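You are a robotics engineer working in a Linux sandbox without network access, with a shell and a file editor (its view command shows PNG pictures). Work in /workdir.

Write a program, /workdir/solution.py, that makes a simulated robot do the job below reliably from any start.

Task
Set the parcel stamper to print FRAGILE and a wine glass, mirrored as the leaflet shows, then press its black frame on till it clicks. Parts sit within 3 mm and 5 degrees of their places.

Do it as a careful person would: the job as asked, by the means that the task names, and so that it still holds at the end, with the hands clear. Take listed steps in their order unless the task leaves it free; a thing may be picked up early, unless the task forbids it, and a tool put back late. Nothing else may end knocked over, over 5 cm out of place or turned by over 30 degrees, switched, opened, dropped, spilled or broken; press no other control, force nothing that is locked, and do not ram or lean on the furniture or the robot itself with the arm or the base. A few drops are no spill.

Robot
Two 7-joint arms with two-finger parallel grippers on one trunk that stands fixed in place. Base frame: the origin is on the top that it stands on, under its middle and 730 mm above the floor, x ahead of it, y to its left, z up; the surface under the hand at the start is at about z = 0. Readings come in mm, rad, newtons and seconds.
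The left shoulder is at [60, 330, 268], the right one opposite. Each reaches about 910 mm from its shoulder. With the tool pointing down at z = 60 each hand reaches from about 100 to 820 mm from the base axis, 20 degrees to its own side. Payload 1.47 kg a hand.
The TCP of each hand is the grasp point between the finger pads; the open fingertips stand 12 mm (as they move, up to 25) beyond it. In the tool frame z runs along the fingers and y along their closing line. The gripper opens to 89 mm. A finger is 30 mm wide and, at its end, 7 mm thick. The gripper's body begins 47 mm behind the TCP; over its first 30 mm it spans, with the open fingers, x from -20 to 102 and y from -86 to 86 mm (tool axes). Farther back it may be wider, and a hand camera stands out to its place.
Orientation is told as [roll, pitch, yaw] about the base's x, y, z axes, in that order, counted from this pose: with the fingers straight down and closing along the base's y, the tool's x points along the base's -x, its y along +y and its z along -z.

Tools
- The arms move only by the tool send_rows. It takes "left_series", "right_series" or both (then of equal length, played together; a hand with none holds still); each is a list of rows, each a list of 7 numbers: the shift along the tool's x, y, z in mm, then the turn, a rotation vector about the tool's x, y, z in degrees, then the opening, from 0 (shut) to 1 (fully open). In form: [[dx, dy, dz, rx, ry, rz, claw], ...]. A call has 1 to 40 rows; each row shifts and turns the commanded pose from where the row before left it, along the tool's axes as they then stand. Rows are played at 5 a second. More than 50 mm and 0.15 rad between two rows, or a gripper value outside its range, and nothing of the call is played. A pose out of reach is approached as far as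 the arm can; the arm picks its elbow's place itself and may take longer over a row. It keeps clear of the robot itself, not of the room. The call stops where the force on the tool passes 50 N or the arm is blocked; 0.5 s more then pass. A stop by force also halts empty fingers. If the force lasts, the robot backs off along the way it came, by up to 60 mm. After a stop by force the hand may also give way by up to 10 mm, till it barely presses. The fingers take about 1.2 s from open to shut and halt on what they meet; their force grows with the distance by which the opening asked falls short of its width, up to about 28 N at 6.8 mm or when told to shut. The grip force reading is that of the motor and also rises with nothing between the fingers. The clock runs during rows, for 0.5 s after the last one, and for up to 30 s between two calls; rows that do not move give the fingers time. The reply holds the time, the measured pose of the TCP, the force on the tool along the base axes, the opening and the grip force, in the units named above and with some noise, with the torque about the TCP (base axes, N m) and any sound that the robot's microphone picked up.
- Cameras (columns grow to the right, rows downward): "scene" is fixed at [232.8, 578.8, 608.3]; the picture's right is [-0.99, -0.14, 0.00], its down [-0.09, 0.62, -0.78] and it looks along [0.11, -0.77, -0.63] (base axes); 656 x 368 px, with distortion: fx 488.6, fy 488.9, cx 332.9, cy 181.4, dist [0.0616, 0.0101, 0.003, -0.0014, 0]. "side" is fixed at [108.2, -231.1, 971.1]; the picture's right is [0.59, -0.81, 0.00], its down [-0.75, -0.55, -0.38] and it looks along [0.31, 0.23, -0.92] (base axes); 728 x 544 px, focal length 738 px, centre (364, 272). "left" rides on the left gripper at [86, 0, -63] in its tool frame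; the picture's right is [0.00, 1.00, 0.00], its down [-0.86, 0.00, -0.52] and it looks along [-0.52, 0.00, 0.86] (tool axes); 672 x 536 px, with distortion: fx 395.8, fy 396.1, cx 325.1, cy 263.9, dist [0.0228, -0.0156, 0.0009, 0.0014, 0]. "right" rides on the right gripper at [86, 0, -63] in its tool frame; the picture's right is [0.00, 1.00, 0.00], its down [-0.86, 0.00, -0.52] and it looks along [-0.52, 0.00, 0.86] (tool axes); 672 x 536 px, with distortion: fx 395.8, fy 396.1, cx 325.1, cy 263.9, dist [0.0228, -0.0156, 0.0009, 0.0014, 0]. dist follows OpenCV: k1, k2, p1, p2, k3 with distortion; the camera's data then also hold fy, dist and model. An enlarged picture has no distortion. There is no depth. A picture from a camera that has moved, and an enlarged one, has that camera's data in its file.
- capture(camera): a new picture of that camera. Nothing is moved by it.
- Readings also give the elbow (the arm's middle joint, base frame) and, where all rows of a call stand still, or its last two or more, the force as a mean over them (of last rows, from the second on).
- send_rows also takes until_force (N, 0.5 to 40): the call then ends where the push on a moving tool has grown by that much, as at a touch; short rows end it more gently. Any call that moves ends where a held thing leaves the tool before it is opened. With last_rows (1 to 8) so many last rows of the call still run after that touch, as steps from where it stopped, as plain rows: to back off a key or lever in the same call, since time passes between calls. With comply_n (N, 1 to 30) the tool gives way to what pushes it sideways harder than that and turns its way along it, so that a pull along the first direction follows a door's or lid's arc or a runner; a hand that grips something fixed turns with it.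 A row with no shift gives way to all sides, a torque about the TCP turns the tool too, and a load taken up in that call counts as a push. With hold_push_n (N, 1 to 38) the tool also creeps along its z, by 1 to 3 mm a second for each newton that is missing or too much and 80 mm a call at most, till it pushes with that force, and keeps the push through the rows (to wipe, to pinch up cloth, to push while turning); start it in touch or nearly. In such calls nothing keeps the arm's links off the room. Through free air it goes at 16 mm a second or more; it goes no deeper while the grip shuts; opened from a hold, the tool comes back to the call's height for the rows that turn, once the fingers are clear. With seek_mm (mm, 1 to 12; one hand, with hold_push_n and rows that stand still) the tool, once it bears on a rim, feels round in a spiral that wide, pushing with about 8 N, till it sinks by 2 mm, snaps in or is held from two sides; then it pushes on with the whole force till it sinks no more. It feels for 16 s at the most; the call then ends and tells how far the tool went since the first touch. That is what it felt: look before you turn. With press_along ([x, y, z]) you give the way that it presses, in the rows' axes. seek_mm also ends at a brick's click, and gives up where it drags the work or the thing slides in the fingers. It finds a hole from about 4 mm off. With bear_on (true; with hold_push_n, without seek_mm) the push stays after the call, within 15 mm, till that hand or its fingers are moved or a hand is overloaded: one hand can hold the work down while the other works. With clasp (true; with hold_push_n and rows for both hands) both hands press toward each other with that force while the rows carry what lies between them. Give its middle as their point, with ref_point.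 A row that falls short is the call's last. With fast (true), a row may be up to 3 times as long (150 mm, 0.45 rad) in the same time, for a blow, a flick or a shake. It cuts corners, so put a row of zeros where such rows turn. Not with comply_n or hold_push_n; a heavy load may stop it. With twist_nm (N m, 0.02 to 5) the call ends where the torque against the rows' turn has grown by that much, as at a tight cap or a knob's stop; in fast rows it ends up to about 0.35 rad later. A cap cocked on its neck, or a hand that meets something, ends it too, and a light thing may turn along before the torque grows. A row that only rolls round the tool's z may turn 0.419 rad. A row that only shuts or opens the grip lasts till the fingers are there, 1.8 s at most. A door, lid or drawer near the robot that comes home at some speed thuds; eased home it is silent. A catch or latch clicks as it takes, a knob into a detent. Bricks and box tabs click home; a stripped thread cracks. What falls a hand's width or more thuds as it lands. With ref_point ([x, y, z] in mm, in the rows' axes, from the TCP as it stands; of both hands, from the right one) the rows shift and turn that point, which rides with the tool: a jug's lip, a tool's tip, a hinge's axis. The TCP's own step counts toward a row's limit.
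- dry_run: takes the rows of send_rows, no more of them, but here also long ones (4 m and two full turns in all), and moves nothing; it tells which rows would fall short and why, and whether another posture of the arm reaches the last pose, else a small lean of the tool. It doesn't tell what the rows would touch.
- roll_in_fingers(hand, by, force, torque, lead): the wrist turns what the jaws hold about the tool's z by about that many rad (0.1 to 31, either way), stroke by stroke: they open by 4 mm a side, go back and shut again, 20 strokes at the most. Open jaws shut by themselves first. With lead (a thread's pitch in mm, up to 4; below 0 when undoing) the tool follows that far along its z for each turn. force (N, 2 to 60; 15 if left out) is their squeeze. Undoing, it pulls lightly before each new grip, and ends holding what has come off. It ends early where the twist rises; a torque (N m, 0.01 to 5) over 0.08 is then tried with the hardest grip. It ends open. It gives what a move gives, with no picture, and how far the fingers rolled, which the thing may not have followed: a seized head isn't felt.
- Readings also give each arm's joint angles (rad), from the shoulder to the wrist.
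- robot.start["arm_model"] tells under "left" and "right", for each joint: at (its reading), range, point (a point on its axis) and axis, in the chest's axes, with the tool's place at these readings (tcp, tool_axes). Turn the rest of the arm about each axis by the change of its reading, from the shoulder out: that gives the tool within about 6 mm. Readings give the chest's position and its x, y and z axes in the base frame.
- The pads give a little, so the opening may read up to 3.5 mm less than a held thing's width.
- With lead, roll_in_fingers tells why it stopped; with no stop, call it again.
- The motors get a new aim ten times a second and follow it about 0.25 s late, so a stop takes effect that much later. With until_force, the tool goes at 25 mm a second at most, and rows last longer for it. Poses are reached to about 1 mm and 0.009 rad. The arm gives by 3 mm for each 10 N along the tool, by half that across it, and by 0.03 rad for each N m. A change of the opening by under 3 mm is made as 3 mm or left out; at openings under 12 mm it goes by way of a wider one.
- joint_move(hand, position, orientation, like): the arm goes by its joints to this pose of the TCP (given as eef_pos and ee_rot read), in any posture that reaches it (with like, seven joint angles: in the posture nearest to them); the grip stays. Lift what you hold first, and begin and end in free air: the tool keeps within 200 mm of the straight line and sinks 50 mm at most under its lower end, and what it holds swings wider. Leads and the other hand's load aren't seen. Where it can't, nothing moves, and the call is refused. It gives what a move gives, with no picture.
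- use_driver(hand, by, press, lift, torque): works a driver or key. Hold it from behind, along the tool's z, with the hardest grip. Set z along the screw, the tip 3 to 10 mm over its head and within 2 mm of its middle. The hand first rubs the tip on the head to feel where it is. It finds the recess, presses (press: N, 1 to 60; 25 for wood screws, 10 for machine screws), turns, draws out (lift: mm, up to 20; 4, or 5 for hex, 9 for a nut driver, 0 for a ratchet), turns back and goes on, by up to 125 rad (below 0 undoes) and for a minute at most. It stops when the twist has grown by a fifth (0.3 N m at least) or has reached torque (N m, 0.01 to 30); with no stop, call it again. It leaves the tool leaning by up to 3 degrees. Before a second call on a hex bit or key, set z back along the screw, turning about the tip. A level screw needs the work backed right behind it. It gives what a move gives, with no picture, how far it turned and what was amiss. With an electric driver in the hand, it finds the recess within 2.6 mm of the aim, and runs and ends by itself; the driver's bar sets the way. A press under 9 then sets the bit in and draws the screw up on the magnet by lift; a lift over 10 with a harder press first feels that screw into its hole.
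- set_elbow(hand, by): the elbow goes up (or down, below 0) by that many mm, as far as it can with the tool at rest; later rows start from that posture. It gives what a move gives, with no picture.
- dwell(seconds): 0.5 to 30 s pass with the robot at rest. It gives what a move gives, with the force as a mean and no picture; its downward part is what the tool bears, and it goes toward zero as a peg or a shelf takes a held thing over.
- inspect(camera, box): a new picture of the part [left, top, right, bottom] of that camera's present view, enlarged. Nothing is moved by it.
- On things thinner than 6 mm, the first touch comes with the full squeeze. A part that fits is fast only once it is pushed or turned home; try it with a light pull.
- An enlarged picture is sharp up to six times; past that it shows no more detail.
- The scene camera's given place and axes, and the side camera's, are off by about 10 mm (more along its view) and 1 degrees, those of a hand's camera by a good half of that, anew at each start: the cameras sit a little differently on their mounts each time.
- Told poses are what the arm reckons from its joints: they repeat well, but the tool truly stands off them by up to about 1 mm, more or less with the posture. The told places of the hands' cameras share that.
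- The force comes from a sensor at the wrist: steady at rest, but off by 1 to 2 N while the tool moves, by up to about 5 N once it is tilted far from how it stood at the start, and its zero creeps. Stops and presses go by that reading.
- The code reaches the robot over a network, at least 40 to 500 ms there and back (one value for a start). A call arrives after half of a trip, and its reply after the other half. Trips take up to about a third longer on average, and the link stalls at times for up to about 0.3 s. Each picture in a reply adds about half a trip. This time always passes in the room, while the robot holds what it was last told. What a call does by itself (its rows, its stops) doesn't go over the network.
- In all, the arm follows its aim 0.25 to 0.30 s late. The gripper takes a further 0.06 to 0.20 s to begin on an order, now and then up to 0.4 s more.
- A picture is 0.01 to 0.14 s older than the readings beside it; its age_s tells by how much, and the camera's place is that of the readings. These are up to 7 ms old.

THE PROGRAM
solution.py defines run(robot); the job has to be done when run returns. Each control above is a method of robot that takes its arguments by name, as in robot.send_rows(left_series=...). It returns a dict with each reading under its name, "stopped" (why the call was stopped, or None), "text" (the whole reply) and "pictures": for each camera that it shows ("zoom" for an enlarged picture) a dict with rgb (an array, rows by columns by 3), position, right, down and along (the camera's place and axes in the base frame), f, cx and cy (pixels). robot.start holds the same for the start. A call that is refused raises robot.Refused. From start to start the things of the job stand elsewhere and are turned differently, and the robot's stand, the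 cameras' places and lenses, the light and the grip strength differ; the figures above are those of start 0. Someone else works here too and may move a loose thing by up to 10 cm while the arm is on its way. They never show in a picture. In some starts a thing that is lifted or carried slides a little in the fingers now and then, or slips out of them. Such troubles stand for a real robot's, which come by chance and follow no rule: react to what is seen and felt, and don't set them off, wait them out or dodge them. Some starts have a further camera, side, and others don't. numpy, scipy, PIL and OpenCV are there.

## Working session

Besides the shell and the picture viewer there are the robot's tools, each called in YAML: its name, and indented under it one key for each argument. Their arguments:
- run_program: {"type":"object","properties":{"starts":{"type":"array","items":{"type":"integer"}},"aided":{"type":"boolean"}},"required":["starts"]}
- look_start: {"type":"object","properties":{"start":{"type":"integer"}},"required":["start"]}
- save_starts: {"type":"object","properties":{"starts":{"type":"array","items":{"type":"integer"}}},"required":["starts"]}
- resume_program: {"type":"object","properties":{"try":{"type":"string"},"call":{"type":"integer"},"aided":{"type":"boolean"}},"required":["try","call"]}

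Start 0 reads:
t: 0.0
left_eef_pos: [409.2, 215.5, 283.4]
left_ee_rot: [0.002, 0.002, 0.0]
left_contact_force: [0.0, 0.0, 0.0]
left_moment: [0.0, 0.0, 0.0]
left_finger_gap: 88.8
left_grip_force: 0.0
left_joint angles: [0.656, -0.391, -0.288, 2.25, -0.115, 1.272, -2.719]
left_elbow: [16.9, 382.1, 557.8]
right_eef_pos: [439.6, -144.4, 291.0]
right_ee_rot: [0.0, -0.002, 0.002]
right_contact_force: [0.0, 0.0, 0.0]
right_moment: [0.0, 0.0, 0.0]
right_finger_gap: 88.8
right_grip_force: 0.1
right_joint angles: [1.457, -0.319, -0.88, 2.056, -0.255, 1.3, -2.471]
right_elbow: [94.1, -394.0, 557.0]
chest position: [-0.0, -0.0, 268.0]
chest axes: [[1.0, 0.0004, 0.0], [-0.0004, 1.0, 0.0], [0.0, 0.0, 1.0]]
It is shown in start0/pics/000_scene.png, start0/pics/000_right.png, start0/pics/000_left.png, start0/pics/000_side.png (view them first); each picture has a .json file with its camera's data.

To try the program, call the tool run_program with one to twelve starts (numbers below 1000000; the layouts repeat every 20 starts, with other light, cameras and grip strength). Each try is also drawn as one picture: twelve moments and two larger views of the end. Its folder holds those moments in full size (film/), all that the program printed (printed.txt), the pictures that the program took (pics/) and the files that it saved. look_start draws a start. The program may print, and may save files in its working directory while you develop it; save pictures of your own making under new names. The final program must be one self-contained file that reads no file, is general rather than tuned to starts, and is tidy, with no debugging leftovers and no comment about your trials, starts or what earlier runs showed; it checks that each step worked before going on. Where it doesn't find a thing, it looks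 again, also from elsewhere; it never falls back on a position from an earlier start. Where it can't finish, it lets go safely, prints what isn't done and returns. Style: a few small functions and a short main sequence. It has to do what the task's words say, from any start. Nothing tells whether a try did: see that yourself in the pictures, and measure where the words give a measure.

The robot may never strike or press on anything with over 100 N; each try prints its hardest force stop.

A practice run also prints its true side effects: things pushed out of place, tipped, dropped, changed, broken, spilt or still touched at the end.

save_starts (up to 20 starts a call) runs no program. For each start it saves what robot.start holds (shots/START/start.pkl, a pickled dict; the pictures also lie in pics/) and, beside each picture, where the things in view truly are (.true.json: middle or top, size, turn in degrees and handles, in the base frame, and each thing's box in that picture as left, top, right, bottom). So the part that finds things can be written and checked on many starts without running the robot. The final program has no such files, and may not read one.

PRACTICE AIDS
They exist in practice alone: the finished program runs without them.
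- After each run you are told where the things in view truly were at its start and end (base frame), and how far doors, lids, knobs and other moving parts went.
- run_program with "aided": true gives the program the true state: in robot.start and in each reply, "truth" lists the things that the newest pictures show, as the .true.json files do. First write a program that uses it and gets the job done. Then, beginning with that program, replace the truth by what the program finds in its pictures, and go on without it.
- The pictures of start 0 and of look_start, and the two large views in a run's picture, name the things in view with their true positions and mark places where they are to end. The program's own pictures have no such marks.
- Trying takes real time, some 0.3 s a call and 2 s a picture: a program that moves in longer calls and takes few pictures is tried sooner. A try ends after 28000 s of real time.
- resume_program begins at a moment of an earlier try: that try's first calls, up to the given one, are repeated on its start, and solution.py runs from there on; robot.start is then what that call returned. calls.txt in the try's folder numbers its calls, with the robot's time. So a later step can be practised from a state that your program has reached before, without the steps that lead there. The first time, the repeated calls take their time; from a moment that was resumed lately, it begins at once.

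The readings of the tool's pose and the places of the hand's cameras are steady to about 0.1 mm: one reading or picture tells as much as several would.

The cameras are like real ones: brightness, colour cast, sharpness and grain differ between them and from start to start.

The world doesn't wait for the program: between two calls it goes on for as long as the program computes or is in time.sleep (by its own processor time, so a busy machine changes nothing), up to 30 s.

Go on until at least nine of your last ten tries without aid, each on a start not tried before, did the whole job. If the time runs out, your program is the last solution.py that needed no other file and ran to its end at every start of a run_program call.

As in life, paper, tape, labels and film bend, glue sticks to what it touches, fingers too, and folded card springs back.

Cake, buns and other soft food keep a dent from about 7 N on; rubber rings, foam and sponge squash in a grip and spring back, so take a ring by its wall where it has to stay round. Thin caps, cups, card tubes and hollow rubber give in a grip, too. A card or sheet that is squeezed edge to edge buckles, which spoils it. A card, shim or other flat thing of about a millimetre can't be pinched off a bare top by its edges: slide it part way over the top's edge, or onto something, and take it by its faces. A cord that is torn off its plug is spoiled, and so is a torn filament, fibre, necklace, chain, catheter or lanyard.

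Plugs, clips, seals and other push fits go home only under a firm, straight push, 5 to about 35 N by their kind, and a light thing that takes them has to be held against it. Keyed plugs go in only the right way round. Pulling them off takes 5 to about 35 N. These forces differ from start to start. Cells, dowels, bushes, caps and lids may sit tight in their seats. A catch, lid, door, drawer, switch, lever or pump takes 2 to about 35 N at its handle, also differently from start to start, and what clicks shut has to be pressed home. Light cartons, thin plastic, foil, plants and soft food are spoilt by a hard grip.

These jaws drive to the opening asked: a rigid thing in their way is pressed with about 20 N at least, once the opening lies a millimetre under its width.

```bash
cd /workdir; ls -laR . | head -50; cat start0/pics/*.json
```

```text
.:
total 16
drwxr-xr-x  4 agent agent 4096 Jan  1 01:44 .
drwxr-xr-x 22 root  root  4096 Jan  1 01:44 ..
drwxr-xr-x  2 agent agent 4096 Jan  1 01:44 pics
drwxr-xr-x  3 agent agent 4096 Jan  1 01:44 start0

./pics:
total 8
drwxr-xr-x 2 agent agent 4096 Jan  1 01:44 .
drwxr-xr-x 4 agent agent 4096 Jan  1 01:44 ..

./start0:
total 12
drwxr-xr-x 3 agent agent 4096 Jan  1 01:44 .
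drwxr-xr-x 4 agent agent 4096 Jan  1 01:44 ..
drwxr-xr-x 2 agent agent 4096 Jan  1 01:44 pics

./start0/pics:
total 1748
drwxr-xr-x 2 agent agent   4096 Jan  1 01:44 .
drwxr-xr-x 3 agent agent   4096 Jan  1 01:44 ..
-rw-r--r-- 1 agent agent    270 Jan  1  1970 000_left.json
-rw-r--r-- 1 agent agent 386721 Jan  1  1970 000_left.png
-rw-r--r-- 1 agent agent    270 Jan  1  1970 000_right.json
-rw-r--r-- 1 agent agent 430223 Jan  1  1970 000_right.png
-rw-r--r-- 1 agent agent    273 Jan  1  1970 000_scene.json
-rw-r--r-- 1 agent agent 340741 Jan  1  1970 000_scene.png
-rw-r--r-- 1 agent agent    196 Jan  1  1970 000_side.json
-rw-r--r-- 1 agent agent 594619 Jan  1  1970 000_side.png
{"position": [323.6, 214.8, 347.6], "right": [0.0009, 1.0, 0.0031], "down": [0.8573, -0.0023, 0.5148], "along": [0.5148, 0.0021, -0.8573], "f": 395.8, "cx": 325.1, "cy": 263.9, "fy": 396.1, "dist": [0.0228, -0.0156, 0.0009, 0.0014, 0], "model": "radial", "age_s": 0.037}{"position": [353.1, -144.0, 353.3], "right": [-0.0014, 1.0, 0.001], "down": [0.8557, 0.0007, 0.5174], "along": [0.5174, 0.0015, -0.8557], "f": 395.8, "cx": 325.1, "cy": 263.9, "fy": 396.1, "dist": [0.0228, -0.0156, 0.0009, 0.0014, 0], "model": "radial", "age_s": 0.051}{"position": [232.8, 578.8, 608.3], "right": [-0.9907, -0.1364, 0.0], "down": [-0.0856, 0.6217, -0.7785], "along": [0.1062, -0.7713, -0.6276], "f": 488.6, "cx": 332.9, "cy": 181.4, "fy": 488.9, "dist": [0.0616, 0.0101, 0.003, -0.0014, 0], "model": "radial", "age_s": 0.089}{"position": [108.2, -231.1, 971.1], "right": [0.5908, -0.8068, 0.0], "down": [-0.7458, -0.5461, -0.3817], "along": [0.3079, 0.2255, -0.9243], "f": 737.5, "cx": 364.0, "cy": 272.0, "age_s": 0.056}
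```

View /workdir/start0/pics/000_scene.png

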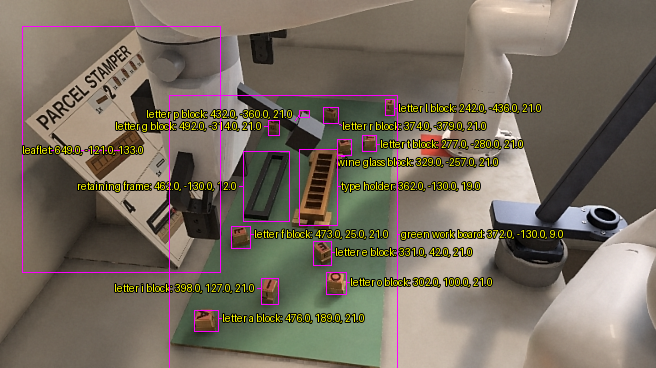

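View /workdir/start0/pics/000_right.png

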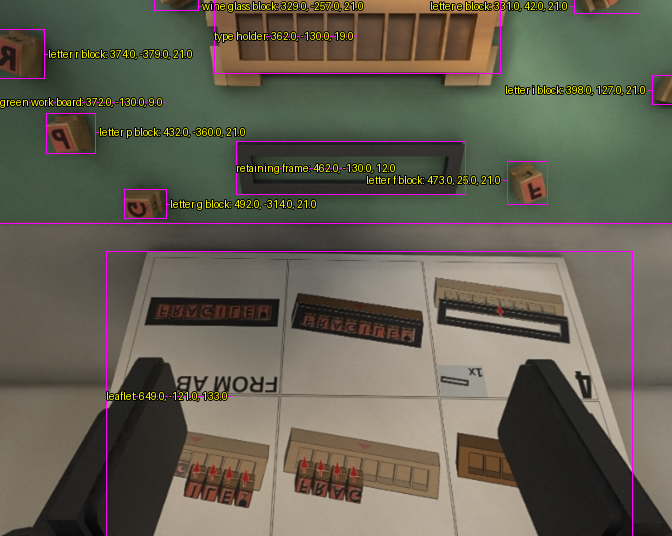

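View /workdir/start0/pics/000_left.png

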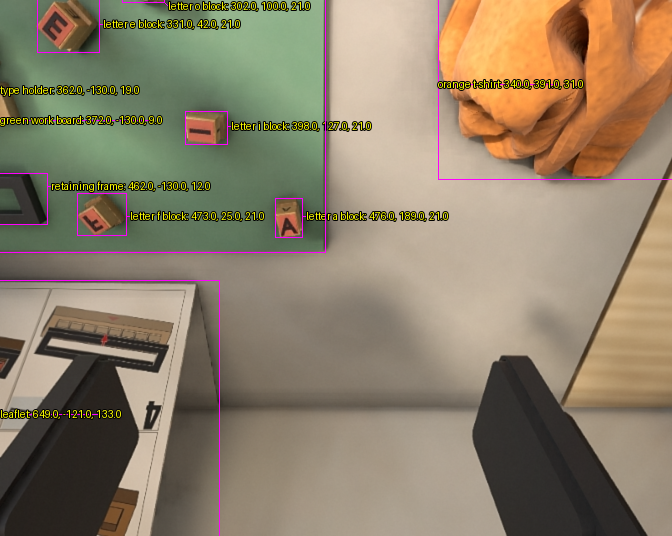

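View /workdir/start0/pics/000_side.png

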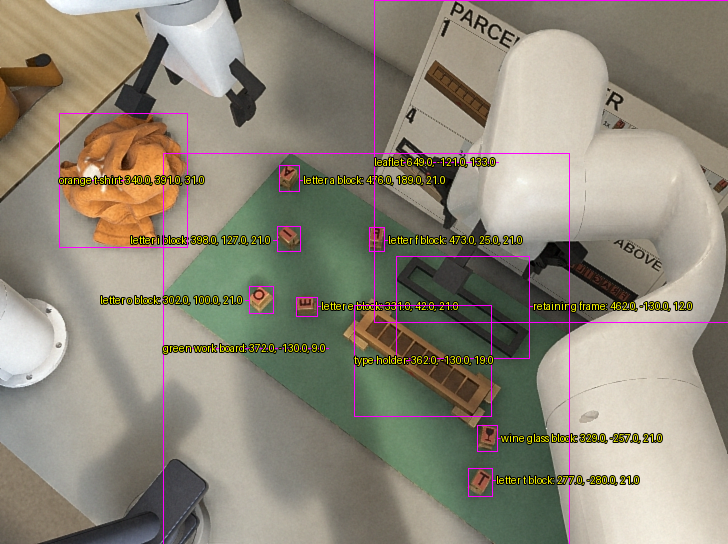

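save_starts:
  starts: [0,1,2,3,4,5,6,7,8,9,10,11,12,13,14,15,16,17,18,19]

```text
shots/0: start.pkl, pics/000_scene.true.json, pics/000_right.true.json, pics/000_left.true.json, pics/000_side.true.json
shots/1: start.pkl, pics/000_scene.true.json, pics/000_right.true.json, pics/000_left.true.json, pics/000_side.true.json
shots/2: start.pkl, pics/000_scene.true.json, pics/000_right.true.json, pics/000_left.true.json, pics/000_side.true.json
shots/3: start.pkl, pics/000_scene.true.json, pics/000_right.true.json, pics/000_left.true.json, pics/000_side.true.json
shots/4: start.pkl, pics/000_scene.true.json, pics/000_right.true.json, pics/000_left.true.json, pics/000_side.true.json
shots/5: start.pkl, pics/000_scene.true.json, pics/000_right.true.json, pics/000_left.true.json, pics/000_side.true.json
shots/6: start.pkl, pics/000_scene.true.json, pics/000_right.true.json, pics/000_left.true.json, pics/000_side.true.json
shots/7: start.pkl, pics/000_scene.true.json, pics/000_right.true.json, pics/000_left.true.json, pics/000_side.true.json
shots/8: start.pkl, pics/000_scene.true.json, pics/000_right.true.json, pics/000_left.true.json, pics/000_side.true.json
shots/9: start.pkl, pics/000_scene.true.json, pics/000_right.true.json, pics/000_left.true.json, pics/000_side.true.json
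shots/10: start.pkl, pics/000_scene.true.json, pics/000_right.true.json, pics/000_left.true.json, pics/000_side.true.json
shots/11: start.pkl, pics/000_scene.true.json, pics/000_right.true.json, pics/000_left.true.json, pics/000_side.true.json
shots/12: start.pkl, pics/000_scene.true.json, pics/000_right.true.json, pics/000_left.true.json, pics/000_side.true.json
shots/13: start.pkl, pics/000_scene.true.json, pics/000_right.true.json, pics/000_left.true.json, pics/000_side.true.json
shots/14: start.pkl, pics/000_scene.true.json, pics/000_right.true.json, pics/000_left.true.json, pics/000_side.true.json
shots/15: start.pkl, pics/000_scene.true.json, pics/000_right.true.json, pics/000_left.true.json, pics/000_side.true.json
shots/16: start.pkl, pics/000_scene.true.json, pics/000_right.true.json, pics/000_left.true.json, pics/000_side.true.json
shots/17: start.pkl, pics/000_scene.true.json, pics/000_right.true.json, pics/000_left.true.json, pics/000_side.true.json
shots/18: start.pkl, pics/000_scene.true.json, pics/000_right.true.json, pics/000_left.true.json, pics/000_side.true.json
shots/19: start.pkl, pics/000_scene.true.json, pics/000_right.true.json, pics/000_left.true.json, pics/000_side.true.json
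```

```bash
cd /workdir; ls -R shots | head -40; nproc; free -g; python3 -c "import cv2, scipy, numpy; print(cv2.__version__, scipy.__version__, numpy.__version__)"; pip list 2>/dev/null; fc-list | head -30
```

```text
shots:
0
1
10
11
12
13
14
15
16
17
18
19
2
3
4
5
6
7
8
9

shots/0:
pics
start.pkl

shots/0/pics:
000_left.json
000_left.png
000_left.true.json
000_right.json
000_right.png
000_right.true.json
000_scene.json
000_scene.png
000_scene.true.json
000_side.json
000_side.png
000_side.true.json

2
               total        used        free      shared  buff/cache   available
Mem:               3           0           3           0           0           3
Swap:              0           0           0
4.12.0 1.16.1 2.3.5bash: fc-list: command not found
```

```bash
cd /workdir; mkdir -p dev; cat > dev/summ.py <<'E'
import json,glob,pickle
for s in range(20):
    d=pickle.load(open(f'shots/{s}/start.pkl','rb'))
    T={}
    for f in glob.glob(f'shots/{s}/pics/*.true.json'):
        for t in json.load(open(f))['things']: T[t['name']]=t
    print('==',s,list(d['pictures']),d['left_eef_pos'],d['right_eef_pos'],d['left_ee_rot'],d['right_ee_rot'],d['chest position'])
    print('   ',' | '.join(f"{n.replace('letter ','').replace(' block','')} {[int(x) for x in t['centre']]} {t.get('yaw')}"+(f" {t.get('size')}" if 'block' not in n else '') for n,t in T.items()))
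E
python3 dev/summ.py
cat > dev/mont.py <<'E'
import sys,cv2,numpy as np
def mont(files,out,cols=2,scale=1.0):
    ims=[cv2.imread(f) if isinstance(f,str) else f for f in files]
    ims=[cv2.resize(i,None,fx=scale,fy=scale,interpolation=cv2.INTER_AREA if scale<1 else cv2.INTER_CUBIC) for i in ims if i is not None]
    h=max(i.shape[0] for i in ims);w=max(i.shape[1] for i in ims)
    rows=(len(ims)+cols-1)//cols
    M=np.zeros((rows*h,cols*w,3),np.uint8)
    for k,i in enumerate(ims): M[k//cols*h:k//cols*h+i.shape[0],k%cols*w:k%cols*w+i.shape[1]]=i
    cv2.imwrite(out,M)
if __name__=='__main__':
    mont(sys.argv[4:],sys.argv[1],int(sys.argv[2]),float(sys.argv[3]))
E
python3 dev/mont.py dev/m1.png 3 1 shots/{1,2,3,4,5,6,7,8,9,10,11,12}/pics/000_scene.png
```

```text
== 0 ['scene', 'right', 'left', 'side'] [409.2, 215.5, 283.4] [439.6, -144.4, 291.0] [0.002, 0.002, 0.0] [0.0, -0.002, 0.002] [-0.0, -0.0, 268.0]
    f [473, 25, 21] -63.0 | r [374, -379, 21] 67.0 | a [476, 189, 21] 98.0 | g [492, -314, 21] -1.0 | i [398, 127, 21] 175.0 | l [242, -436, 21] 180.0 | e [331, 42, 21] -140.0 | wine glass [329, -257, 21] -69.0 | retaining frame [462, -130, 12] -90.0 [192.0, 44.0, 11.0] | type holder [362, -130, 19] -90.0 [192.0, 44.0, 26.0] | leaflet [649, -121, 133] -91.0 [420.0, 193.0, 265.0] | green work board [372, -130, 9] -90.0 [700.0, 290.0, 18.0] | o [302, 100, 21] -94.0 | orange t-shirt [340, 391, 31] None None | t [277, -280, 21] -87.0 | p [432, -360, 21] 94.0
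== 1 ['scene', 'right', 'left', 'side'] [380.5, 262.9, 290.0] [439.9, -143.5, 295.5] [0.0, 0.0, 0.0] [0.0, 0.0, 0.0] [0.0, -0.2, 268.1]
    f [393, 130, 21] -119.0 | r [284, -290, 21] -107.0 | a [273, 37, 21] 135.0 | g [444, -209, 21] 112.0 | i [475, 170, 21] -53.0 | l [293, -399, 21] -164.0 | e [331, 58, 21] -12.0 | wine glass [450, -161, 21] 52.0 | retaining frame [450, -25, 12] -94.0 [192.0, 44.0, 11.0] | type holder [362, -80, 19] -90.0 [192.0, 44.0, 26.0] | leaflet [646, -64, 133] -92.0 [420.0, 193.0, 265.0] | o [302, 150, 21] -94.0 | green work board [372, -80, 9] -90.0 [700.0, 290.0, 18.0] | orange t-shirt [340, 441, 31] None None | p [432, -310, 21] 94.0 | t [277, -230, 21] -87.0
== 2 ['scene', 'right', 'left', 'side'] [381.4, 85.8, 321.3] [429.5, -267.7, 301.8] [0.002, 0.0, -0.002] [0.0, 0.0, 0.0] [-0.2, -0.3, 268.1]
    f [423, -30, 21] 170.0 | r [232, -441, 21] 176.0 | a [249, 88, 21] -108.0 | g [422, -365, 21] -156.0 | i [400, 159, 21] 140.0 | l [298, -229, 21] 133.0 | e [412, -228, 21] 91.0 | wine glass [492, -397, 21] 23.0 | retaining frame [462, -180, 12] -90.0 [192.0, 44.0, 11.0] | type holder [362, -180, 19] -90.0 [192.0, 44.0, 26.0] | o [302, 50, 21] -94.0 | p [432, -410, 21] 94.0 | green work board [372, -180, 9] -90.0 [700.0, 290.0, 18.0] | leaflet [636, -142, 133] -90.0 [420.0, 193.0, 265.0] | t [277, -330, 21] -87.0 | orange t-shirt [340, 341, 31] None None
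== 3 ['scene', 'right', 'left', 'side'] [522.6, -2.5, 281.3] [413.4, -350.5, 294.5] [0.0, 0.0, 0.0] [0.0, 0.0, 0.0] [-0.2, 0.1, 267.9]
    f [473, -288, 21] 78.0 | r [506, -464, 21] -103.0 | a [276, 87, 21] 108.0 | g [514, -337, 21] 175.0 | i [287, -124, 21] 35.0 | l [391, -468, 21] -10.0 | e [395, -28, 21] 86.0 | wine glass [419, -416, 21] -43.0 | retaining frame [444, -166, 12] 87.0 [192.0, 44.0, 11.0] | p [432, -460, 21] 94.0 | type holder [362, -230, 19] -90.0 [192.0, 44.0, 26.0] | t [277, -380, 21] -87.0 | leaflet [640, -262, 133] -90.0 [420.0, 193.0, 265.0] | green work board [372, -230, 9] -90.0 [700.0, 290.0, 18.0] | o [302, 0, 21] -94.0 | orange t-shirt [340, 291, 31] None None
== 4 ['scene', 'right', 'left', 'side'] [385.2, 69.6, 340.2] [382.8, -259.9, 349.8] [0.0, 0.002, 0.0] [0.0, 0.0, 0.0] [0.0, 0.0, 268.0]
    f [487, 20, 21] -145.0 | r [413, -515, 21] 150.0 | a [299, -175, 21] 8.0 | g [459, -363, 21] 148.0 | i [268, 116, 21] -115.0 | l [237, -488, 21] 101.0 | e [441, 33, 21] 43.0 | wine glass [349, -391, 21] 102.0 | retaining frame [474, -166, 12] -99.0 [192.0, 44.0, 11.0] | o [302, 50, 21] -94.0 | type holder [362, -180, 19] -90.0 [192.0, 44.0, 26.0] | t [277, -330, 21] -87.0 | green work board [372, -180, 9] -90.0 [700.0, 290.0, 18.0] | p [432, -410, 21] 94.0 | leaflet [638, -109, 133] -91.0 [420.0, 193.0, 265.0] | orange t-shirt [340, 341, 31] None None
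== 5 ['scene', 'right', 'left', 'side'] [383.8, 80.0, 292.2] [391.1, -247.0, 303.1] [0.0, 0.0, 0.0] [-0.005, 0.0, 0.001] [0.0, 0.1, 268.0]
    f [488, 3, 21] 114.0 | r [405, -557, 9] -71.0 | a [431, 97, 21] -33.0 | g [451, -353, 21] -91.0 | i [297, -170, 21] -55.0 | l [305, -437, 21] -52.0 | e [418, 2, 21] -57.0 | wine glass [374, -308, 21] 148.0 | retaining frame [468, -165, 12] -84.0 [192.0, 44.0, 11.0] | o [302, 50, 21] -94.0 | type holder [362, -180, 19] -90.0 [192.0, 44.0, 26.0] | green work board [372, -180, 9] -90.0 [700.0, 290.0, 18.0] | t [277, -330, 21] -87.0 | p [432, -410, 21] 94.0 | leaflet [643, -163, 133] -92.0 [420.0, 193.0, 265.0] | orange t-shirt [340, 341, 31] None None
== 6 ['scene', 'right', 'left', 'side'] [390.9, 29.8, 290.8] [395.3, -240.5, 315.0] [0.0, -0.002, 0.002] [0.0, -0.002, 0.002] [0.1, -0.0, 267.9]
    f [342, -95, 21] 161.0 | r [385, -460, 21] 155.0 | a [473, 61, 21] -92.0 | g [461, -408, 21] 179.0 | i [293, -51, 21] 9.0 | l [327, -549, 21] -93.0 | e [350, -51, 21] -5.0 | wine glass [419, -380, 21] -129.0 | retaining frame [462, -156, 12] -118.0 [192.0, 44.0, 11.0] | o [302, 0, 21] -94.0 | type holder [362, -230, 19] -90.0 [192.0, 44.0, 26.0] | green work board [372, -230, 9] -90.0 [700.0, 290.0, 18.0] | leaflet [637, -230, 133] -90.0 [420.0, 193.0, 265.0] | t [277, -380, 21] -87.0 | p [432, -460, 21] 94.0 | orange t-shirt [340, 291, 31] None None
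== 7 ['scene', 'right', 'left', 'side'] [408.0, 218.5, 284.0] [411.6, -212.3, 318.7] [0.0, 0.0, 0.002] [0.0, 0.0, 0.0] [-0.1, -0.0, 268.0]
    f [444, 41, 21] -130.0 | r [302, -490, 18] 178.0 | a [418, 187, 21] -84.0 | g [406, -259, 21] 52.0 | i [306, -54, 21] 28.0 | l [429, -423, 21] -126.0 | e [337, 54, 21] 157.0 | wine glass [354, -337, 21] 108.0 | retaining frame [472, -85, 12] 72.0 [192.0, 44.0, 11.0] | o [302, 100, 21] -94.0 | orange t-shirt [340, 391, 31] None None | type holder [362, -130, 19] -90.0 [192.0, 44.0, 26.0] | leaflet [643, -181, 133] -92.0 [420.0, 193.0, 265.0] | green work board [372, -130, 9] -90.0 [700.0, 290.0, 18.0] | p [432, -360, 21] 94.0 | t [277, -280, 21] -87.0
== 8 ['scene', 'right', 'left', 'side'] [437.3, 152.0, 281.3] [407.4, -219.2, 260.1] [0.0, 0.0, 0.002] [0.0, 0.0, 0.002] [-0.2, -0.1, 267.9]
    f [477, 17, 21] 146.0 | r [344, -413, 21] -25.0 | a [302, 11, 21] 24.0 | g [455, -315, 21] 98.0 | i [347, 141, 21] 34.0 | l [335, -465, 21] 161.0 | e [381, 22, 21] -12.0 | wine glass [512, -310, 21] -51.0 | retaining frame [460, -128, 12] -105.0 [192.0, 44.0, 11.0] | type holder [362, -180, 19] -90.0 [192.0, 44.0, 26.0] | green work board [372, -180, 9] -90.0 [700.0, 290.0, 18.0] | leaflet [637, -180, 133] -90.0 [420.0, 193.0, 265.0] | t [277, -330, 21] -87.0 | p [432, -410, 21] 94.0 | o [302, 50, 21] -94.0 | orange t-shirt [340, 341, 31] None None
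== 9 ['scene', 'right', 'left', 'side'] [443.7, 131.9, 288.9] [405.6, -222.0, 289.7] [-0.002, 0.0, 0.0] [0.0, 0.0, 0.0] [0.1, -0.0, 267.9]
    f [374, -20, 21] -82.0 | r [199, -403, 9] 164.0 | a [490, 82, 21] 77.0 | g [501, -394, 21] 156.0 | i [374, 41, 21] 110.0 | l [372, -416, 21] -52.0 | e [442, 3, 21] 67.0 | wine glass [495, -331, 21] 169.0 | retaining frame [462, -180, 12] -90.0 [192.0, 44.0, 11.0] | type holder [362, -180, 19] -90.0 [192.0, 44.0, 26.0] | green work board [372, -180, 9] -90.0 [700.0, 290.0, 18.0] | leaflet [645, -179, 133] -90.0 [420.0, 193.0, 265.0] | o [302, 50, 21] -94.0 | t [277, -330, 21] -87.0 | p [432, -410, 21] 94.0 | orange t-shirt [340, 341, 31] None None
== 10 ['scene', 'right', 'left', 'side'] [368.6, 132.7, 304.9] [371.9, -122.6, 327.7] [0.0, 0.0, 0.001] [0.0, -0.002, -0.003] [0.0, 0.1, 268.0]
    f [505, 22, 21] 27.0 | r [278, -395, 21] -143.0 | a [472, 131, 21] -146.0 | g [388, -353, 21] 32.0 | i [400, 125, 21] -111.0 | l [302, -521, 21] 35.0 | e [422, 22, 21] -122.0 | wine glass [478, -376, 21] 159.0 | retaining frame [470, -165, 12] -80.0 [192.0, 44.0, 11.0] | o [302, 50, 21] -94.0 | type holder [362, -180, 19] -90.0 [192.0, 44.0, 26.0] | green work board [372, -180, 9] -90.0 [700.0, 290.0, 18.0] | orange t-shirt [340, 341, 31] None None | leaflet [640, -165, 133] -92.0 [420.0, 193.0, 265.0] | t [277, -330, 21] -87.0 | p [432, -410, 21] 94.0
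== 11 ['scene', 'right', 'left', 'side'] [373.8, 117.1, 323.0] [365.1, -142.4, 310.9] [0.0, 0.0, 0.0] [0.0, 0.0, 0.0] [-0.1, 0.0, 267.9]
    f [490, -4, 21] -44.0 | r [493, -428, 21] -11.0 | a [425, 183, 18] 6.0 | g [499, -379, 21] -64.0 | i [352, 148, 21] -18.0 | l [433, -526, 21] -29.0 | e [345, 5, 21] -33.0 | wine glass [377, -355, 21] -109.0 | retaining frame [452, -218, 12] -69.0 [192.0, 44.0, 11.0] | type holder [362, -180, 19] -90.0 [192.0, 44.0, 26.0] | green work board [372, -180, 9] -90.0 [700.0, 290.0, 18.0] | o [302, 50, 21] -94.0 | t [277, -330, 21] -87.0 | leaflet [643, -206, 133] -92.0 [420.0, 193.0, 265.0] | orange t-shirt [340, 341, 31] None None | p [432, -410, 21] 94.0
== 12 ['scene', 'right', 'left', 'side'] [454.1, 89.6, 248.9] [414.2, -283.3, 357.7] [0.002, -0.002, -0.005] [0.0, 0.002, 0.0] [-0.1, -0.0, 268.0]
    f [328, -91, 21] -124.0 | r [346, -532, 21] 153.0 | a [183, 16, 21] 115.0 | g [464, -248, 21] 0.0 | i [260, 58, 21] -116.0 | l [314, -599, 9] 168.0 | e [375, -52, 21] 92.0 | wine glass [349, -374, 21] 111.0 | retaining frame [412, -230, 12] -90.0 [192.0, 44.0, 11.0] | o [252, 0, 21] -94.0 | leaflet [595, -265, 133] -88.0 [420.0, 193.0, 265.0] | orange t-shirt [290, 291, 31] None None | type holder [312, -230, 19] -90.0 [192.0, 44.0, 26.0] | green work board [322, -230, 9] -90.0 [700.0, 290.0, 18.0] | p [382, -460, 21] 94.0 | t [227, -380, 21] -87.0
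== 13 ['scene', 'right', 'left', 'side'] [366.0, 138.4, 332.7] [415.4, -203.6, 286.0] [0.0, 0.0, 0.0] [0.0, 0.0, 0.0] [-0.1, -0.0, 268.0]
    f [503, 15, 21] -171.0 | r [311, -251, 21] 30.0 | a [240, 43, 21] -171.0 | g [346, -338, 21] -65.0 | i [242, 87, 21] 62.0 | l [263, -476, 21] 28.0 | e [364, 17, 21] -148.0 | wine glass [414, -287, 21] -17.0 | retaining frame [454, -120, 12] -111.0 [192.0, 44.0, 11.0] | type holder [362, -180, 19] -90.0 [192.0, 44.0, 26.0] | green work board [372, -180, 9] -90.0 [700.0, 290.0, 18.0] | leaflet [648, -168, 133] -91.0 [420.0, 193.0, 265.0] | t [277, -330, 21] -87.0 | o [302, 50, 21] -94.0 | p [432, -410, 21] 94.0 | orange t-shirt [340, 341, 31] None None
== 14 ['scene', 'right', 'left', 'side'] [358.1, 156.8, 323.1] [452.1, -234.8, 275.6] [-0.002, 0.0, 0.0] [0.0, 0.0, -0.002] [0.1, 0.1, 267.8]
    f [470, -181, 21] -155.0 | r [313, -329, 21] -20.0 | a [368, 102, 21] -76.0 | g [462, -236, 21] -69.0 | i [312, 232, 18] 31.0 | l [405, -437, 21] 166.0 | e [334, 17, 21] 113.0 | wine glass [488, -318, 21] 46.0 | retaining frame [456, -37, 12] -94.0 [192.0, 44.0, 11.0] | leaflet [641, -203, 133] -93.0 [420.0, 193.0, 265.0] | p [432, -360, 21] 94.0 | type holder [362, -130, 19] -90.0 [192.0, 44.0, 26.0] | green work board [372, -130, 9] -90.0 [700.0, 290.0, 18.0] | t [277, -280, 21] -87.0 | o [302, 100, 21] -94.0 | orange t-shirt [340, 391, 31] None None
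== 15 ['scene', 'right', 'left', 'side'] [496.3, 92.5, 267.4] [396.6, -322.1, 296.7] [0.0, -0.002, 0.0] [0.0, -0.002, 0.002] [0.2, 0.2, 268.0]
    f [452, 21, 21] 5.0 | r [216, -381, 18] 98.0 | a [298, -132, 21] 116.0 | g [391, -325, 21] -3.0 | i [242, 56, 21] 178.0 | l [313, -524, 21] -155.0 | e [441, -50, 21] 68.0 | wine glass [340, -305, 21] 172.0 | retaining frame [462, -180, 12] -90.0 [192.0, 44.0, 11.0] | p [432, -410, 21] 94.0 | t [277, -330, 21] -87.0 | type holder [362, -180, 19] -90.0 [192.0, 44.0, 26.0] | o [302, 50, 21] -94.0 | green work board [372, -180, 9] -90.0 [700.0, 290.0, 18.0] | leaflet [644, -147, 133] -91.0 [420.0, 193.0, 265.0] | orange t-shirt [340, 341, 31] None None
== 16 ['scene', 'right', 'left', 'side'] [462.4, 207.0, 249.6] [363.7, -145.0, 347.1] [0.0, 0.0, 0.002] [0.0, 0.0, 0.0] [0.1, -0.0, 268.0]
    f [467, -30, 21] -128.0 | r [464, -459, 21] 49.0 | a [319, 131, 21] 19.0 | g [345, -17, 21] -74.0 | i [418, 181, 18] -147.0 | l [324, -466, 21] -131.0 | e [440, 16, 21] -19.0 | wine glass [394, -327, 21] -114.0 | retaining frame [462, -180, 12] -90.0 [192.0, 44.0, 11.0] | orange t-shirt [340, 341, 31] None None | o [302, 50, 21] -94.0 | type holder [362, -180, 19] -90.0 [192.0, 44.0, 26.0] | green work board [372, -180, 9] -90.0 [700.0, 290.0, 18.0] | leaflet [637, -177, 133] -89.0 [420.0, 193.0, 265.0] | t [277, -330, 21] -87.0 | p [432, -410, 21] 94.0
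== 17 ['scene', 'right', 'left', 'side'] [536.5, 38.3, 272.6] [392.4, -362.2, 279.8] [0.0, 0.0, 0.0] [0.0, 0.0, 0.001] [-0.0, 0.1, 267.9]
    f [387, -24, 21] -79.0 | r [221, -415, 19] -101.0 | a [307, -319, 21] -155.0 | g [482, -449, 21] -17.0 | i [254, 40, 21] -14.0 | l [270, -418, 21] 86.0 | e [341, -49, 21] -164.0 | wine glass [490, -373, 21] -119.0 | retaining frame [462, -230, 12] -90.0 [192.0, 44.0, 11.0] | p [432, -460, 21] 94.0 | t [277, -380, 21] -87.0 | type holder [362, -230, 19] -90.0 [192.0, 44.0, 26.0] | green work board [372, -230, 9] -90.0 [700.0, 290.0, 18.0] | leaflet [637, -244, 133] -89.0 [420.0, 193.0, 265.0] | o [302, 0, 21] -94.0 | orange t-shirt [340, 291, 31] None None
== 18 ['scene', 'right', 'left', 'side'] [487.3, 120.4, 286.7] [396.1, -238.0, 270.1] [0.0, 0.0, 0.0] [-0.002, 0.0, 0.002] [0.1, -0.2, 268.0]
    f [460, 14, 21] 141.0 | r [438, -472, 21] -151.0 | a [274, 2, 21] -169.0 | g [327, -55, 21] -50.0 | i [416, 118, 21] -21.0 | l [291, -452, 21] 174.0 | e [326, -5, 21] 122.0 | wine glass [428, -345, 21] -139.0 | retaining frame [462, -180, 12] -90.0 [192.0, 44.0, 11.0] | type holder [362, -180, 19] -90.0 [192.0, 44.0, 26.0] | green work board [372, -180, 9] -90.0 [700.0, 290.0, 18.0] | t [277, -330, 21] -87.0 | p [432, -410, 21] 94.0 | leaflet [648, -171, 133] -90.0 [420.0, 193.0, 265.0] | o [302, 50, 21] -94.0 | orange t-shirt [340, 341, 31] None None
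== 19 ['scene', 'right', 'left', 'side'] [381.3, 88.5, 340.7] [398.8, -234.1, 318.0] [0.0, 0.0, 0.0] [-0.002, 0.0, 0.002] [0.1, -0.0, 267.9]
    f [503, 12, 21] 0.0 | r [405, -465, 21] 164.0 | a [299, -73, 21] -160.0 | g [384, -319, 21] 45.0 | i [363, 238, 9] 92.0 | l [302, -353, 21] -87.0 | e [398, -262, 21] 134.0 | wine glass [330, 16, 21] -144.0 | retaining frame [462, -130, 12] -90.0 [192.0, 44.0, 11.0] | type holder [362, -130, 19] -90.0 [192.0, 44.0, 26.0] | p [432, -360, 21] 94.0 | t [277, -280, 21] -87.0 | o [302, 100, 21] -94.0 | green work board [372, -130, 9] -90.0 [700.0, 290.0, 18.0] | leaflet [638, -63, 133] -90.0 [420.0, 193.0, 265.0] | orange t-shirt [340, 391, 31] None None
```

View /workdir/dev/m1.png

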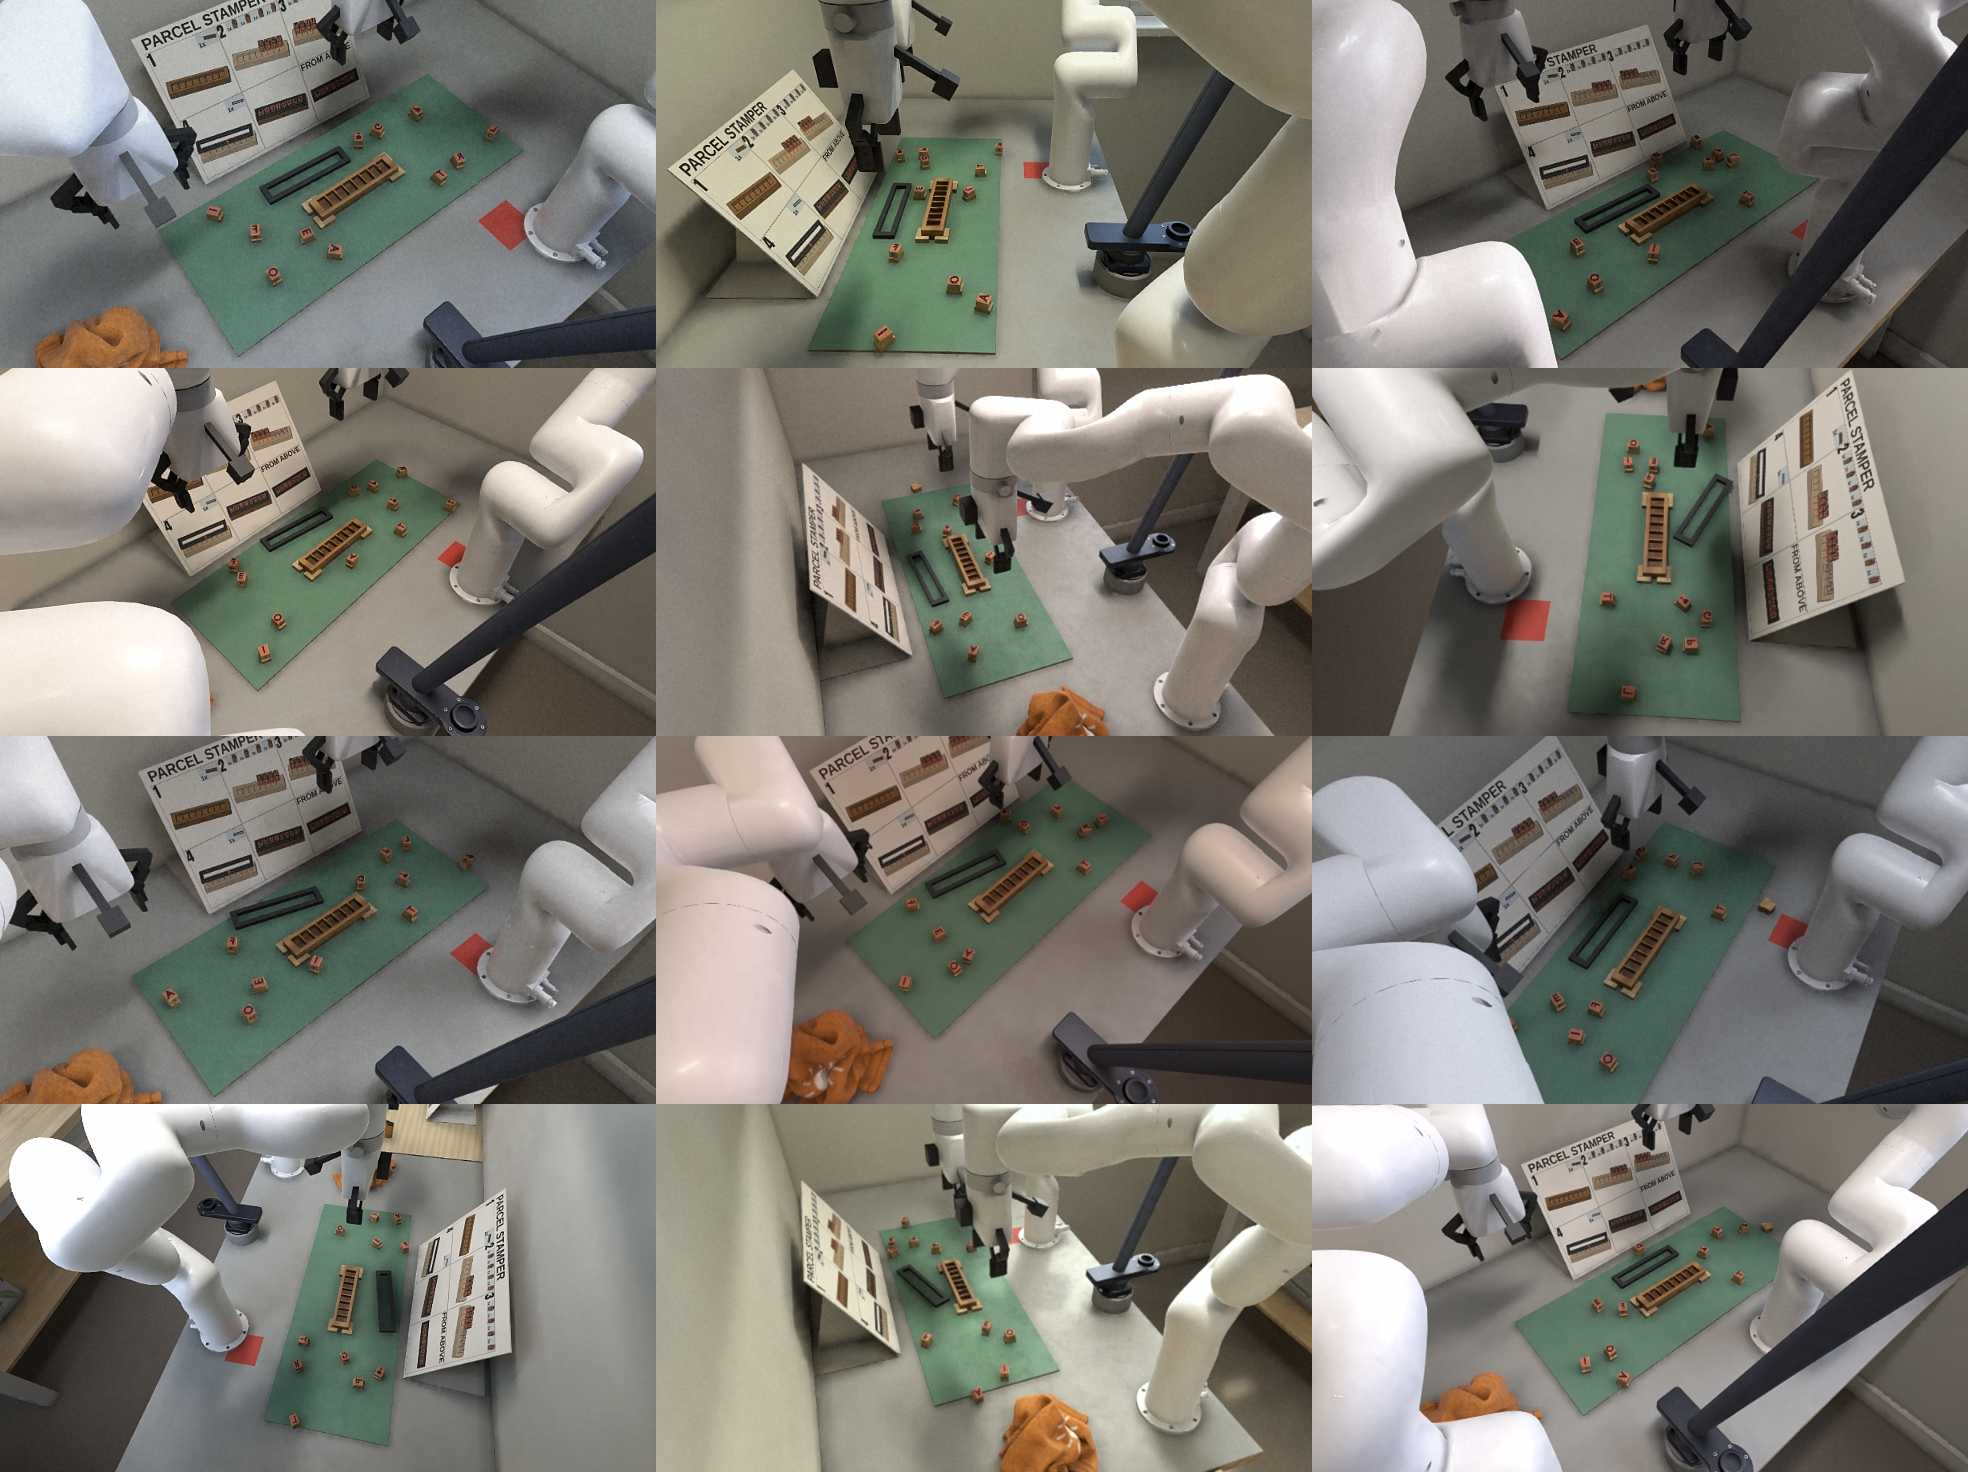

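```bash
cd /workdir; cat > dev/summ2.py <<'E'
import json,glob,pickle
for s in range(20):
    T={}
    for f in glob.glob(f'shots/{s}/pics/*.true.json'):
        for t in json.load(open(f))['things']: T[t['name']]=t
    for n,t in T.items():
        if 'block' in n and (t['tilt']!=0 or t['centre'][2]!=21): print(s,t,T['green work board']['centre'])
E
python3 dev/summ2.py
cat > solution.py <<'E'
import numpy as np
def run(robot):
    print(dir(robot))
    r=robot.joint_move(hand='right',position=[420,-130,330],orientation=[0,-0.5,0])
    print(r['text'])
    r=robot.capture(camera='right')
    print(r['text'])
    r=robot.inspect(camera='right',box=[100,100,570,450])
    print(r['text'],{k:{a:(b if a!='rgb' else b.shape) for a,b in v.items()} for k,v in r['pictures'].items()})
    r=robot.joint_move(hand='right',position=[362,-130,130],orientation=[0,0,0])
    print(r['text'])
    r=robot.capture(camera='right')
    r=robot.inspect(camera='right',box=[100,0,436,268])
    r=robot.inspect(camera='right',box=[300,0,636,268])
    r=robot.joint_move(hand='right',position=[362,-130,130],orientation=[0,0.54,0])
    print(r['text'])
    r=robot.capture(camera='right')
    r=robot.send_rows(right_series=[[0,0,-10,0,0,0,1]])
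    print(r['text'],list(r['pictures']))
    r=robot.dry_run(right_series=[[0,0,-10,0,0,0,1],[0,0,0,0,0,170,1],[0,0,0,0,0,170,1]])
    print(r)
E
```

```text
5 {'name': 'letter r block', 'centre': [405.0, -557.0, 9.0], 'size': [18.0, 28.0, 30.0], 'yaw': -71.0, 'tilt': 90, 'foot_top_z': [0.0, 18.0]} [372.0, -180.0, 9.0]
7 {'name': 'letter r block', 'centre': [302.0, -490.0, 18.0], 'size': [18.0, 28.0, 30.0], 'yaw': 178.0, 'tilt': 20, 'foot_top_z': [0.0, 37.0]} [372.0, -130.0, 9.0]
9 {'name': 'letter r block', 'centre': [199.0, -403.0, 9.0], 'size': [18.0, 28.0, 30.0], 'yaw': 164.0, 'tilt': 90, 'foot_top_z': [0.0, 18.0]} [372.0, -180.0, 9.0]
11 {'name': 'letter a block', 'centre': [425.0, 183.0, 18.0], 'size': [18.0, 28.0, 30.0], 'yaw': 6.0, 'tilt': 17, 'foot_top_z': [0.0, 36.0], 'box': [374, 172, 408, 202]} [372.0, -180.0, 9.0]
12 {'name': 'letter l block', 'centre': [314.0, -599.0, 9.0], 'size': [18.0, 28.0, 30.0], 'yaw': 168.0, 'tilt': 90, 'foot_top_z': [0.0, 18.0]} [322.0, -230.0, 9.0]
14 {'name': 'letter i block', 'centre': [312.0, 232.0, 18.0], 'size': [18.0, 28.0, 30.0], 'yaw': 31.0, 'tilt': 15, 'foot_top_z': [-1.0, 37.0], 'box': [387, 57, 431, 96]} [372.0, -130.0, 9.0]
15 {'name': 'letter r block', 'centre': [216.0, -381.0, 18.0], 'size': [18.0, 28.0, 30.0], 'yaw': 98.0, 'tilt': 20, 'foot_top_z': [0.0, 37.0]} [372.0, -180.0, 9.0]
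16 {'name': 'letter i block', 'centre': [418.0, 181.0, 18.0], 'size': [18.0, 28.0, 30.0], 'yaw': -147.0, 'tilt': 16, 'foot_top_z': [-1.0, 37.0], 'box': [272, 81, 322, 130]} [372.0, -180.0, 9.0]
17 {'name': 'letter r block', 'centre': [221.0, -415.0, 19.0], 'size': [18.0, 28.0, 30.0], 'yaw': -101.0, 'tilt': 25, 'foot_top_z': [-1.0, 39.0]} [372.0, -230.0, 9.0]
19 {'name': 'letter i block', 'centre': [363.0, 238.0, 9.0], 'size': [18.0, 28.0, 30.0], 'yaw': 92.0, 'tilt': 90, 'foot_top_z': [0.0, 18.0], 'box': [451, 95, 489, 130]} [372.0, -130.0, 9.0]
```

run_program:
  starts: [0]

```text
start 0: the program ran to its end; ended at 10 s after 11 calls; force stops 0; side effects: none; picture: runs/002_start0/film.png
truly, at the start (base frame, mm): letter f block middle [473.0, 25.0, 21.0], turned -63.0 degrees; letter r block middle [374.0, -379.0, 21.0], turned 67.0 degrees; letter a block middle [476.0, 189.0, 21.0], turned 98.0 degrees; letter g block middle [492.0, -314.0, 21.0], turned -1.0 degrees; letter i block middle [398.0, 127.0, 21.0], turned 175.0 degrees; letter l block middle [242.0, -436.0, 21.0], turned 180.0 degrees; letter e block middle [331.0, 42.0, 21.0], turned -140.0 degrees; wine glass block middle [329.0, -257.0, 21.0], turned -69.0 degrees; retaining frame middle [462.0, -130.0, 12.0], turned -90.0 degrees; type holder middle [362.0, -130.0, 19.0], turned -90.0 degrees; leaflet middle [649.0, -121.0, 133.0], turned -91.0 degrees; green work board middle [372.0, -130.0, 9.0], turned -90.0 degrees; letter o block middle [302.0, 100.0, 21.0], turned -94.0 degrees; orange t-shirt middle [340.0, 391.0, 31.0], its own corners (two of the hem, then the upper outer ends) [[353.0, 357.0, 7.0], [357.0, 384.0, 1.0], [425.0, 449.0, 1.0], [238.0, 363.0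, 1.0]], the middle of its top edge [322.0, 435.0, 2.0], 21% lying open; letter t block middle [277.0, -280.0, 21.0], turned -87.0 degrees; letter p block middle [432.0, -360.0, 21.0], turned 94.0 degrees
truly, at the end (base frame, mm): letter f block middle [473.0, 25.0, 21.0], turned -63.0 degrees; letter r block middle [374.0, -379.0, 21.0], turned 67.0 degrees; letter a block middle [476.0, 189.0, 21.0], turned 98.0 degrees; letter g block middle [492.0, -314.0, 21.0], turned -1.0 degrees; letter i block middle [398.0, 127.0, 21.0], turned 175.0 degrees; letter l block middle [242.0, -436.0, 21.0], turned 180.0 degrees; letter e block middle [331.0, 42.0, 21.0], turned -140.0 degrees; wine glass block middle [329.0, -257.0, 21.0], turned -69.0 degrees; retaining frame middle [462.0, -130.0, 12.0], turned -90.0 degrees; type holder middle [362.0, -130.0, 19.0], turned -90.0 degrees; green work board middle [372.0, -130.0, 9.0], turned -90.0 degrees; letter t block middle [277.0, -280.0, 21.0], turned -87.0 degrees; letter o block middle [302.0, 100.0, 21.0], turned -94.0 degrees; leaflet middle [649.0, -121.0, 133.0], turned -91.0 degrees; orange t-shirt middle [340.0, 391.0, 31.0], its own corners (two of the hem, then the upper outer ends) [[353.0, 357.0, 7.0], [357.0, 384.0, 1.0], [425.0, 449.0, 1.0], [238.0, 363.0, 1.0]], the middle of its top edge [322.0, 435.0, 2.0], 21% lying open
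wn {'zoom': {'position': array([ 314.2, -130.3,  343.4]), 'right': array([-0.0027,  1.    ,  0.0048]), 'down': array([ 0.506 , -0.0028,  0.8625]), 'along': array([ 0.8625,  0.0048, -0.506 ]), 'f': 569.4, 'cx': 322.7, 'cy': 253.2, 'age_s': 0.036, 'rgb': (538, 672, 3)}}
t: 3.6
left_eef_pos: [409.2, 215.6, 283.4]
left_ee_rot: [0.002, 0.002, 0.0]
left_contact_force: [0.2, 0.0, 0.0]
left_moment: [0.01, 0.02, 0.0]
left_finger_gap: 88.8
left_grip_force: 0.1
left_joint angles: [0.656, -0.391, -0.288, 2.25, -0.115, 1.272, -2.719]
left_elbow: [17.0, 382.1, 558.2]
right_eef_pos: [362.0, -130.5, 130.2]
right_ee_rot: [0.002, 0.001, 0.0]
right_contact_force: [0.1, 0.1, 0.0]
right_moment: [-0.02, 0.02, 0.0]
right_finger_gap: 88.8
right_grip_force: 0.1
right_joint angles: [1.428, -0.312, -0.845, 2.562, -0.318, 0.819, -2.313]
right_elbow: [91.0, -392.1, 558.2]
chest position: [-0.0, -0.0, 268.0]
chest axes: [[1.0, 0.0, 0.0], [0.0, 1.0, 0.0], [0.0, 0.0, 1.0]]
t: 8.0
left_eef_pos: [409.2, 215.5, 283.3]
left_ee_rot: [0.002, 0.002, 0.0]
left_contact_force: [-0.2, -0.2, 0.1]
left_moment: [0.03, -0.03, 0.0]
left_finger_gap: 88.8
left_grip_force: 0.2
left_joint angles: [0.656, -0.391, -0.288, 2.25, -0.115, 1.272, -2.719]
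left_elbow: [17.0, 382.1, 558.2]
right_eef_pos: [362.1, -130.0, 130.2]
right_ee_rot: [0.0, 0.539, -0.004]
right_contact_force: [0.0, -0.2, 0.0]
right_moment: [0.04, 0.02, 0.02]
right_finger_gap: 88.8
right_grip_force: 0.1
right_joint angles: [-0.663, 0.384, 1.18, 2.142, -0.072, 1.318, -2.529]
right_elbow: [190.9, -371.0, 532.0]
chest position: [-0.0, -0.0, 268.0]
chest axes: [[1.0, 0.0, 0.0], [0.0, 1.0, 0.0], [0.0, 0.0, 1.0]]
t: 9.4
left_eef_pos: [409.2, 215.5, 283.4]
left_ee_rot: [0.002, 0.002, 0.0]
left_contact_force: [-0.2, 0.0, 0.0]
left_moment: [-0.01, -0.03, 0.0]
left_finger_gap: 88.8
left_grip_force: 0.0
left_joint angles: [0.656, -0.391, -0.288, 2.25, -0.115, 1.272, -2.719]
left_elbow: [17.0, 382.1, 558.2]
right_eef_pos: [367.6, -130.3, 138.8]
right_ee_rot: [0.0, 0.539, -0.005]
right_contact_force: [-0.1, -0.3, 0.1]
right_moment: [0.06, 0.0, 0.01]
right_finger_gap: 88.8
right_grip_force: 0.0
right_joint angles: [-0.661, 0.384, 1.18, 2.112, -0.07, 1.347, -2.531]
right_elbow: [191.1, -370.1, 531.9]
right joints allow a turn about the tool's z of: [5.76, -1.396]
chest position: [-0.0, -0.0, 268.0]
chest axes: [[1.0, 0.0, 0.0], [0.0, 1.0, 0.0], [0.0, 0.0, 1.0]] []
{'stopped': None, 'text': 'every row is in reach', 'every row is in reach': '', 'pictures': {}}
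```

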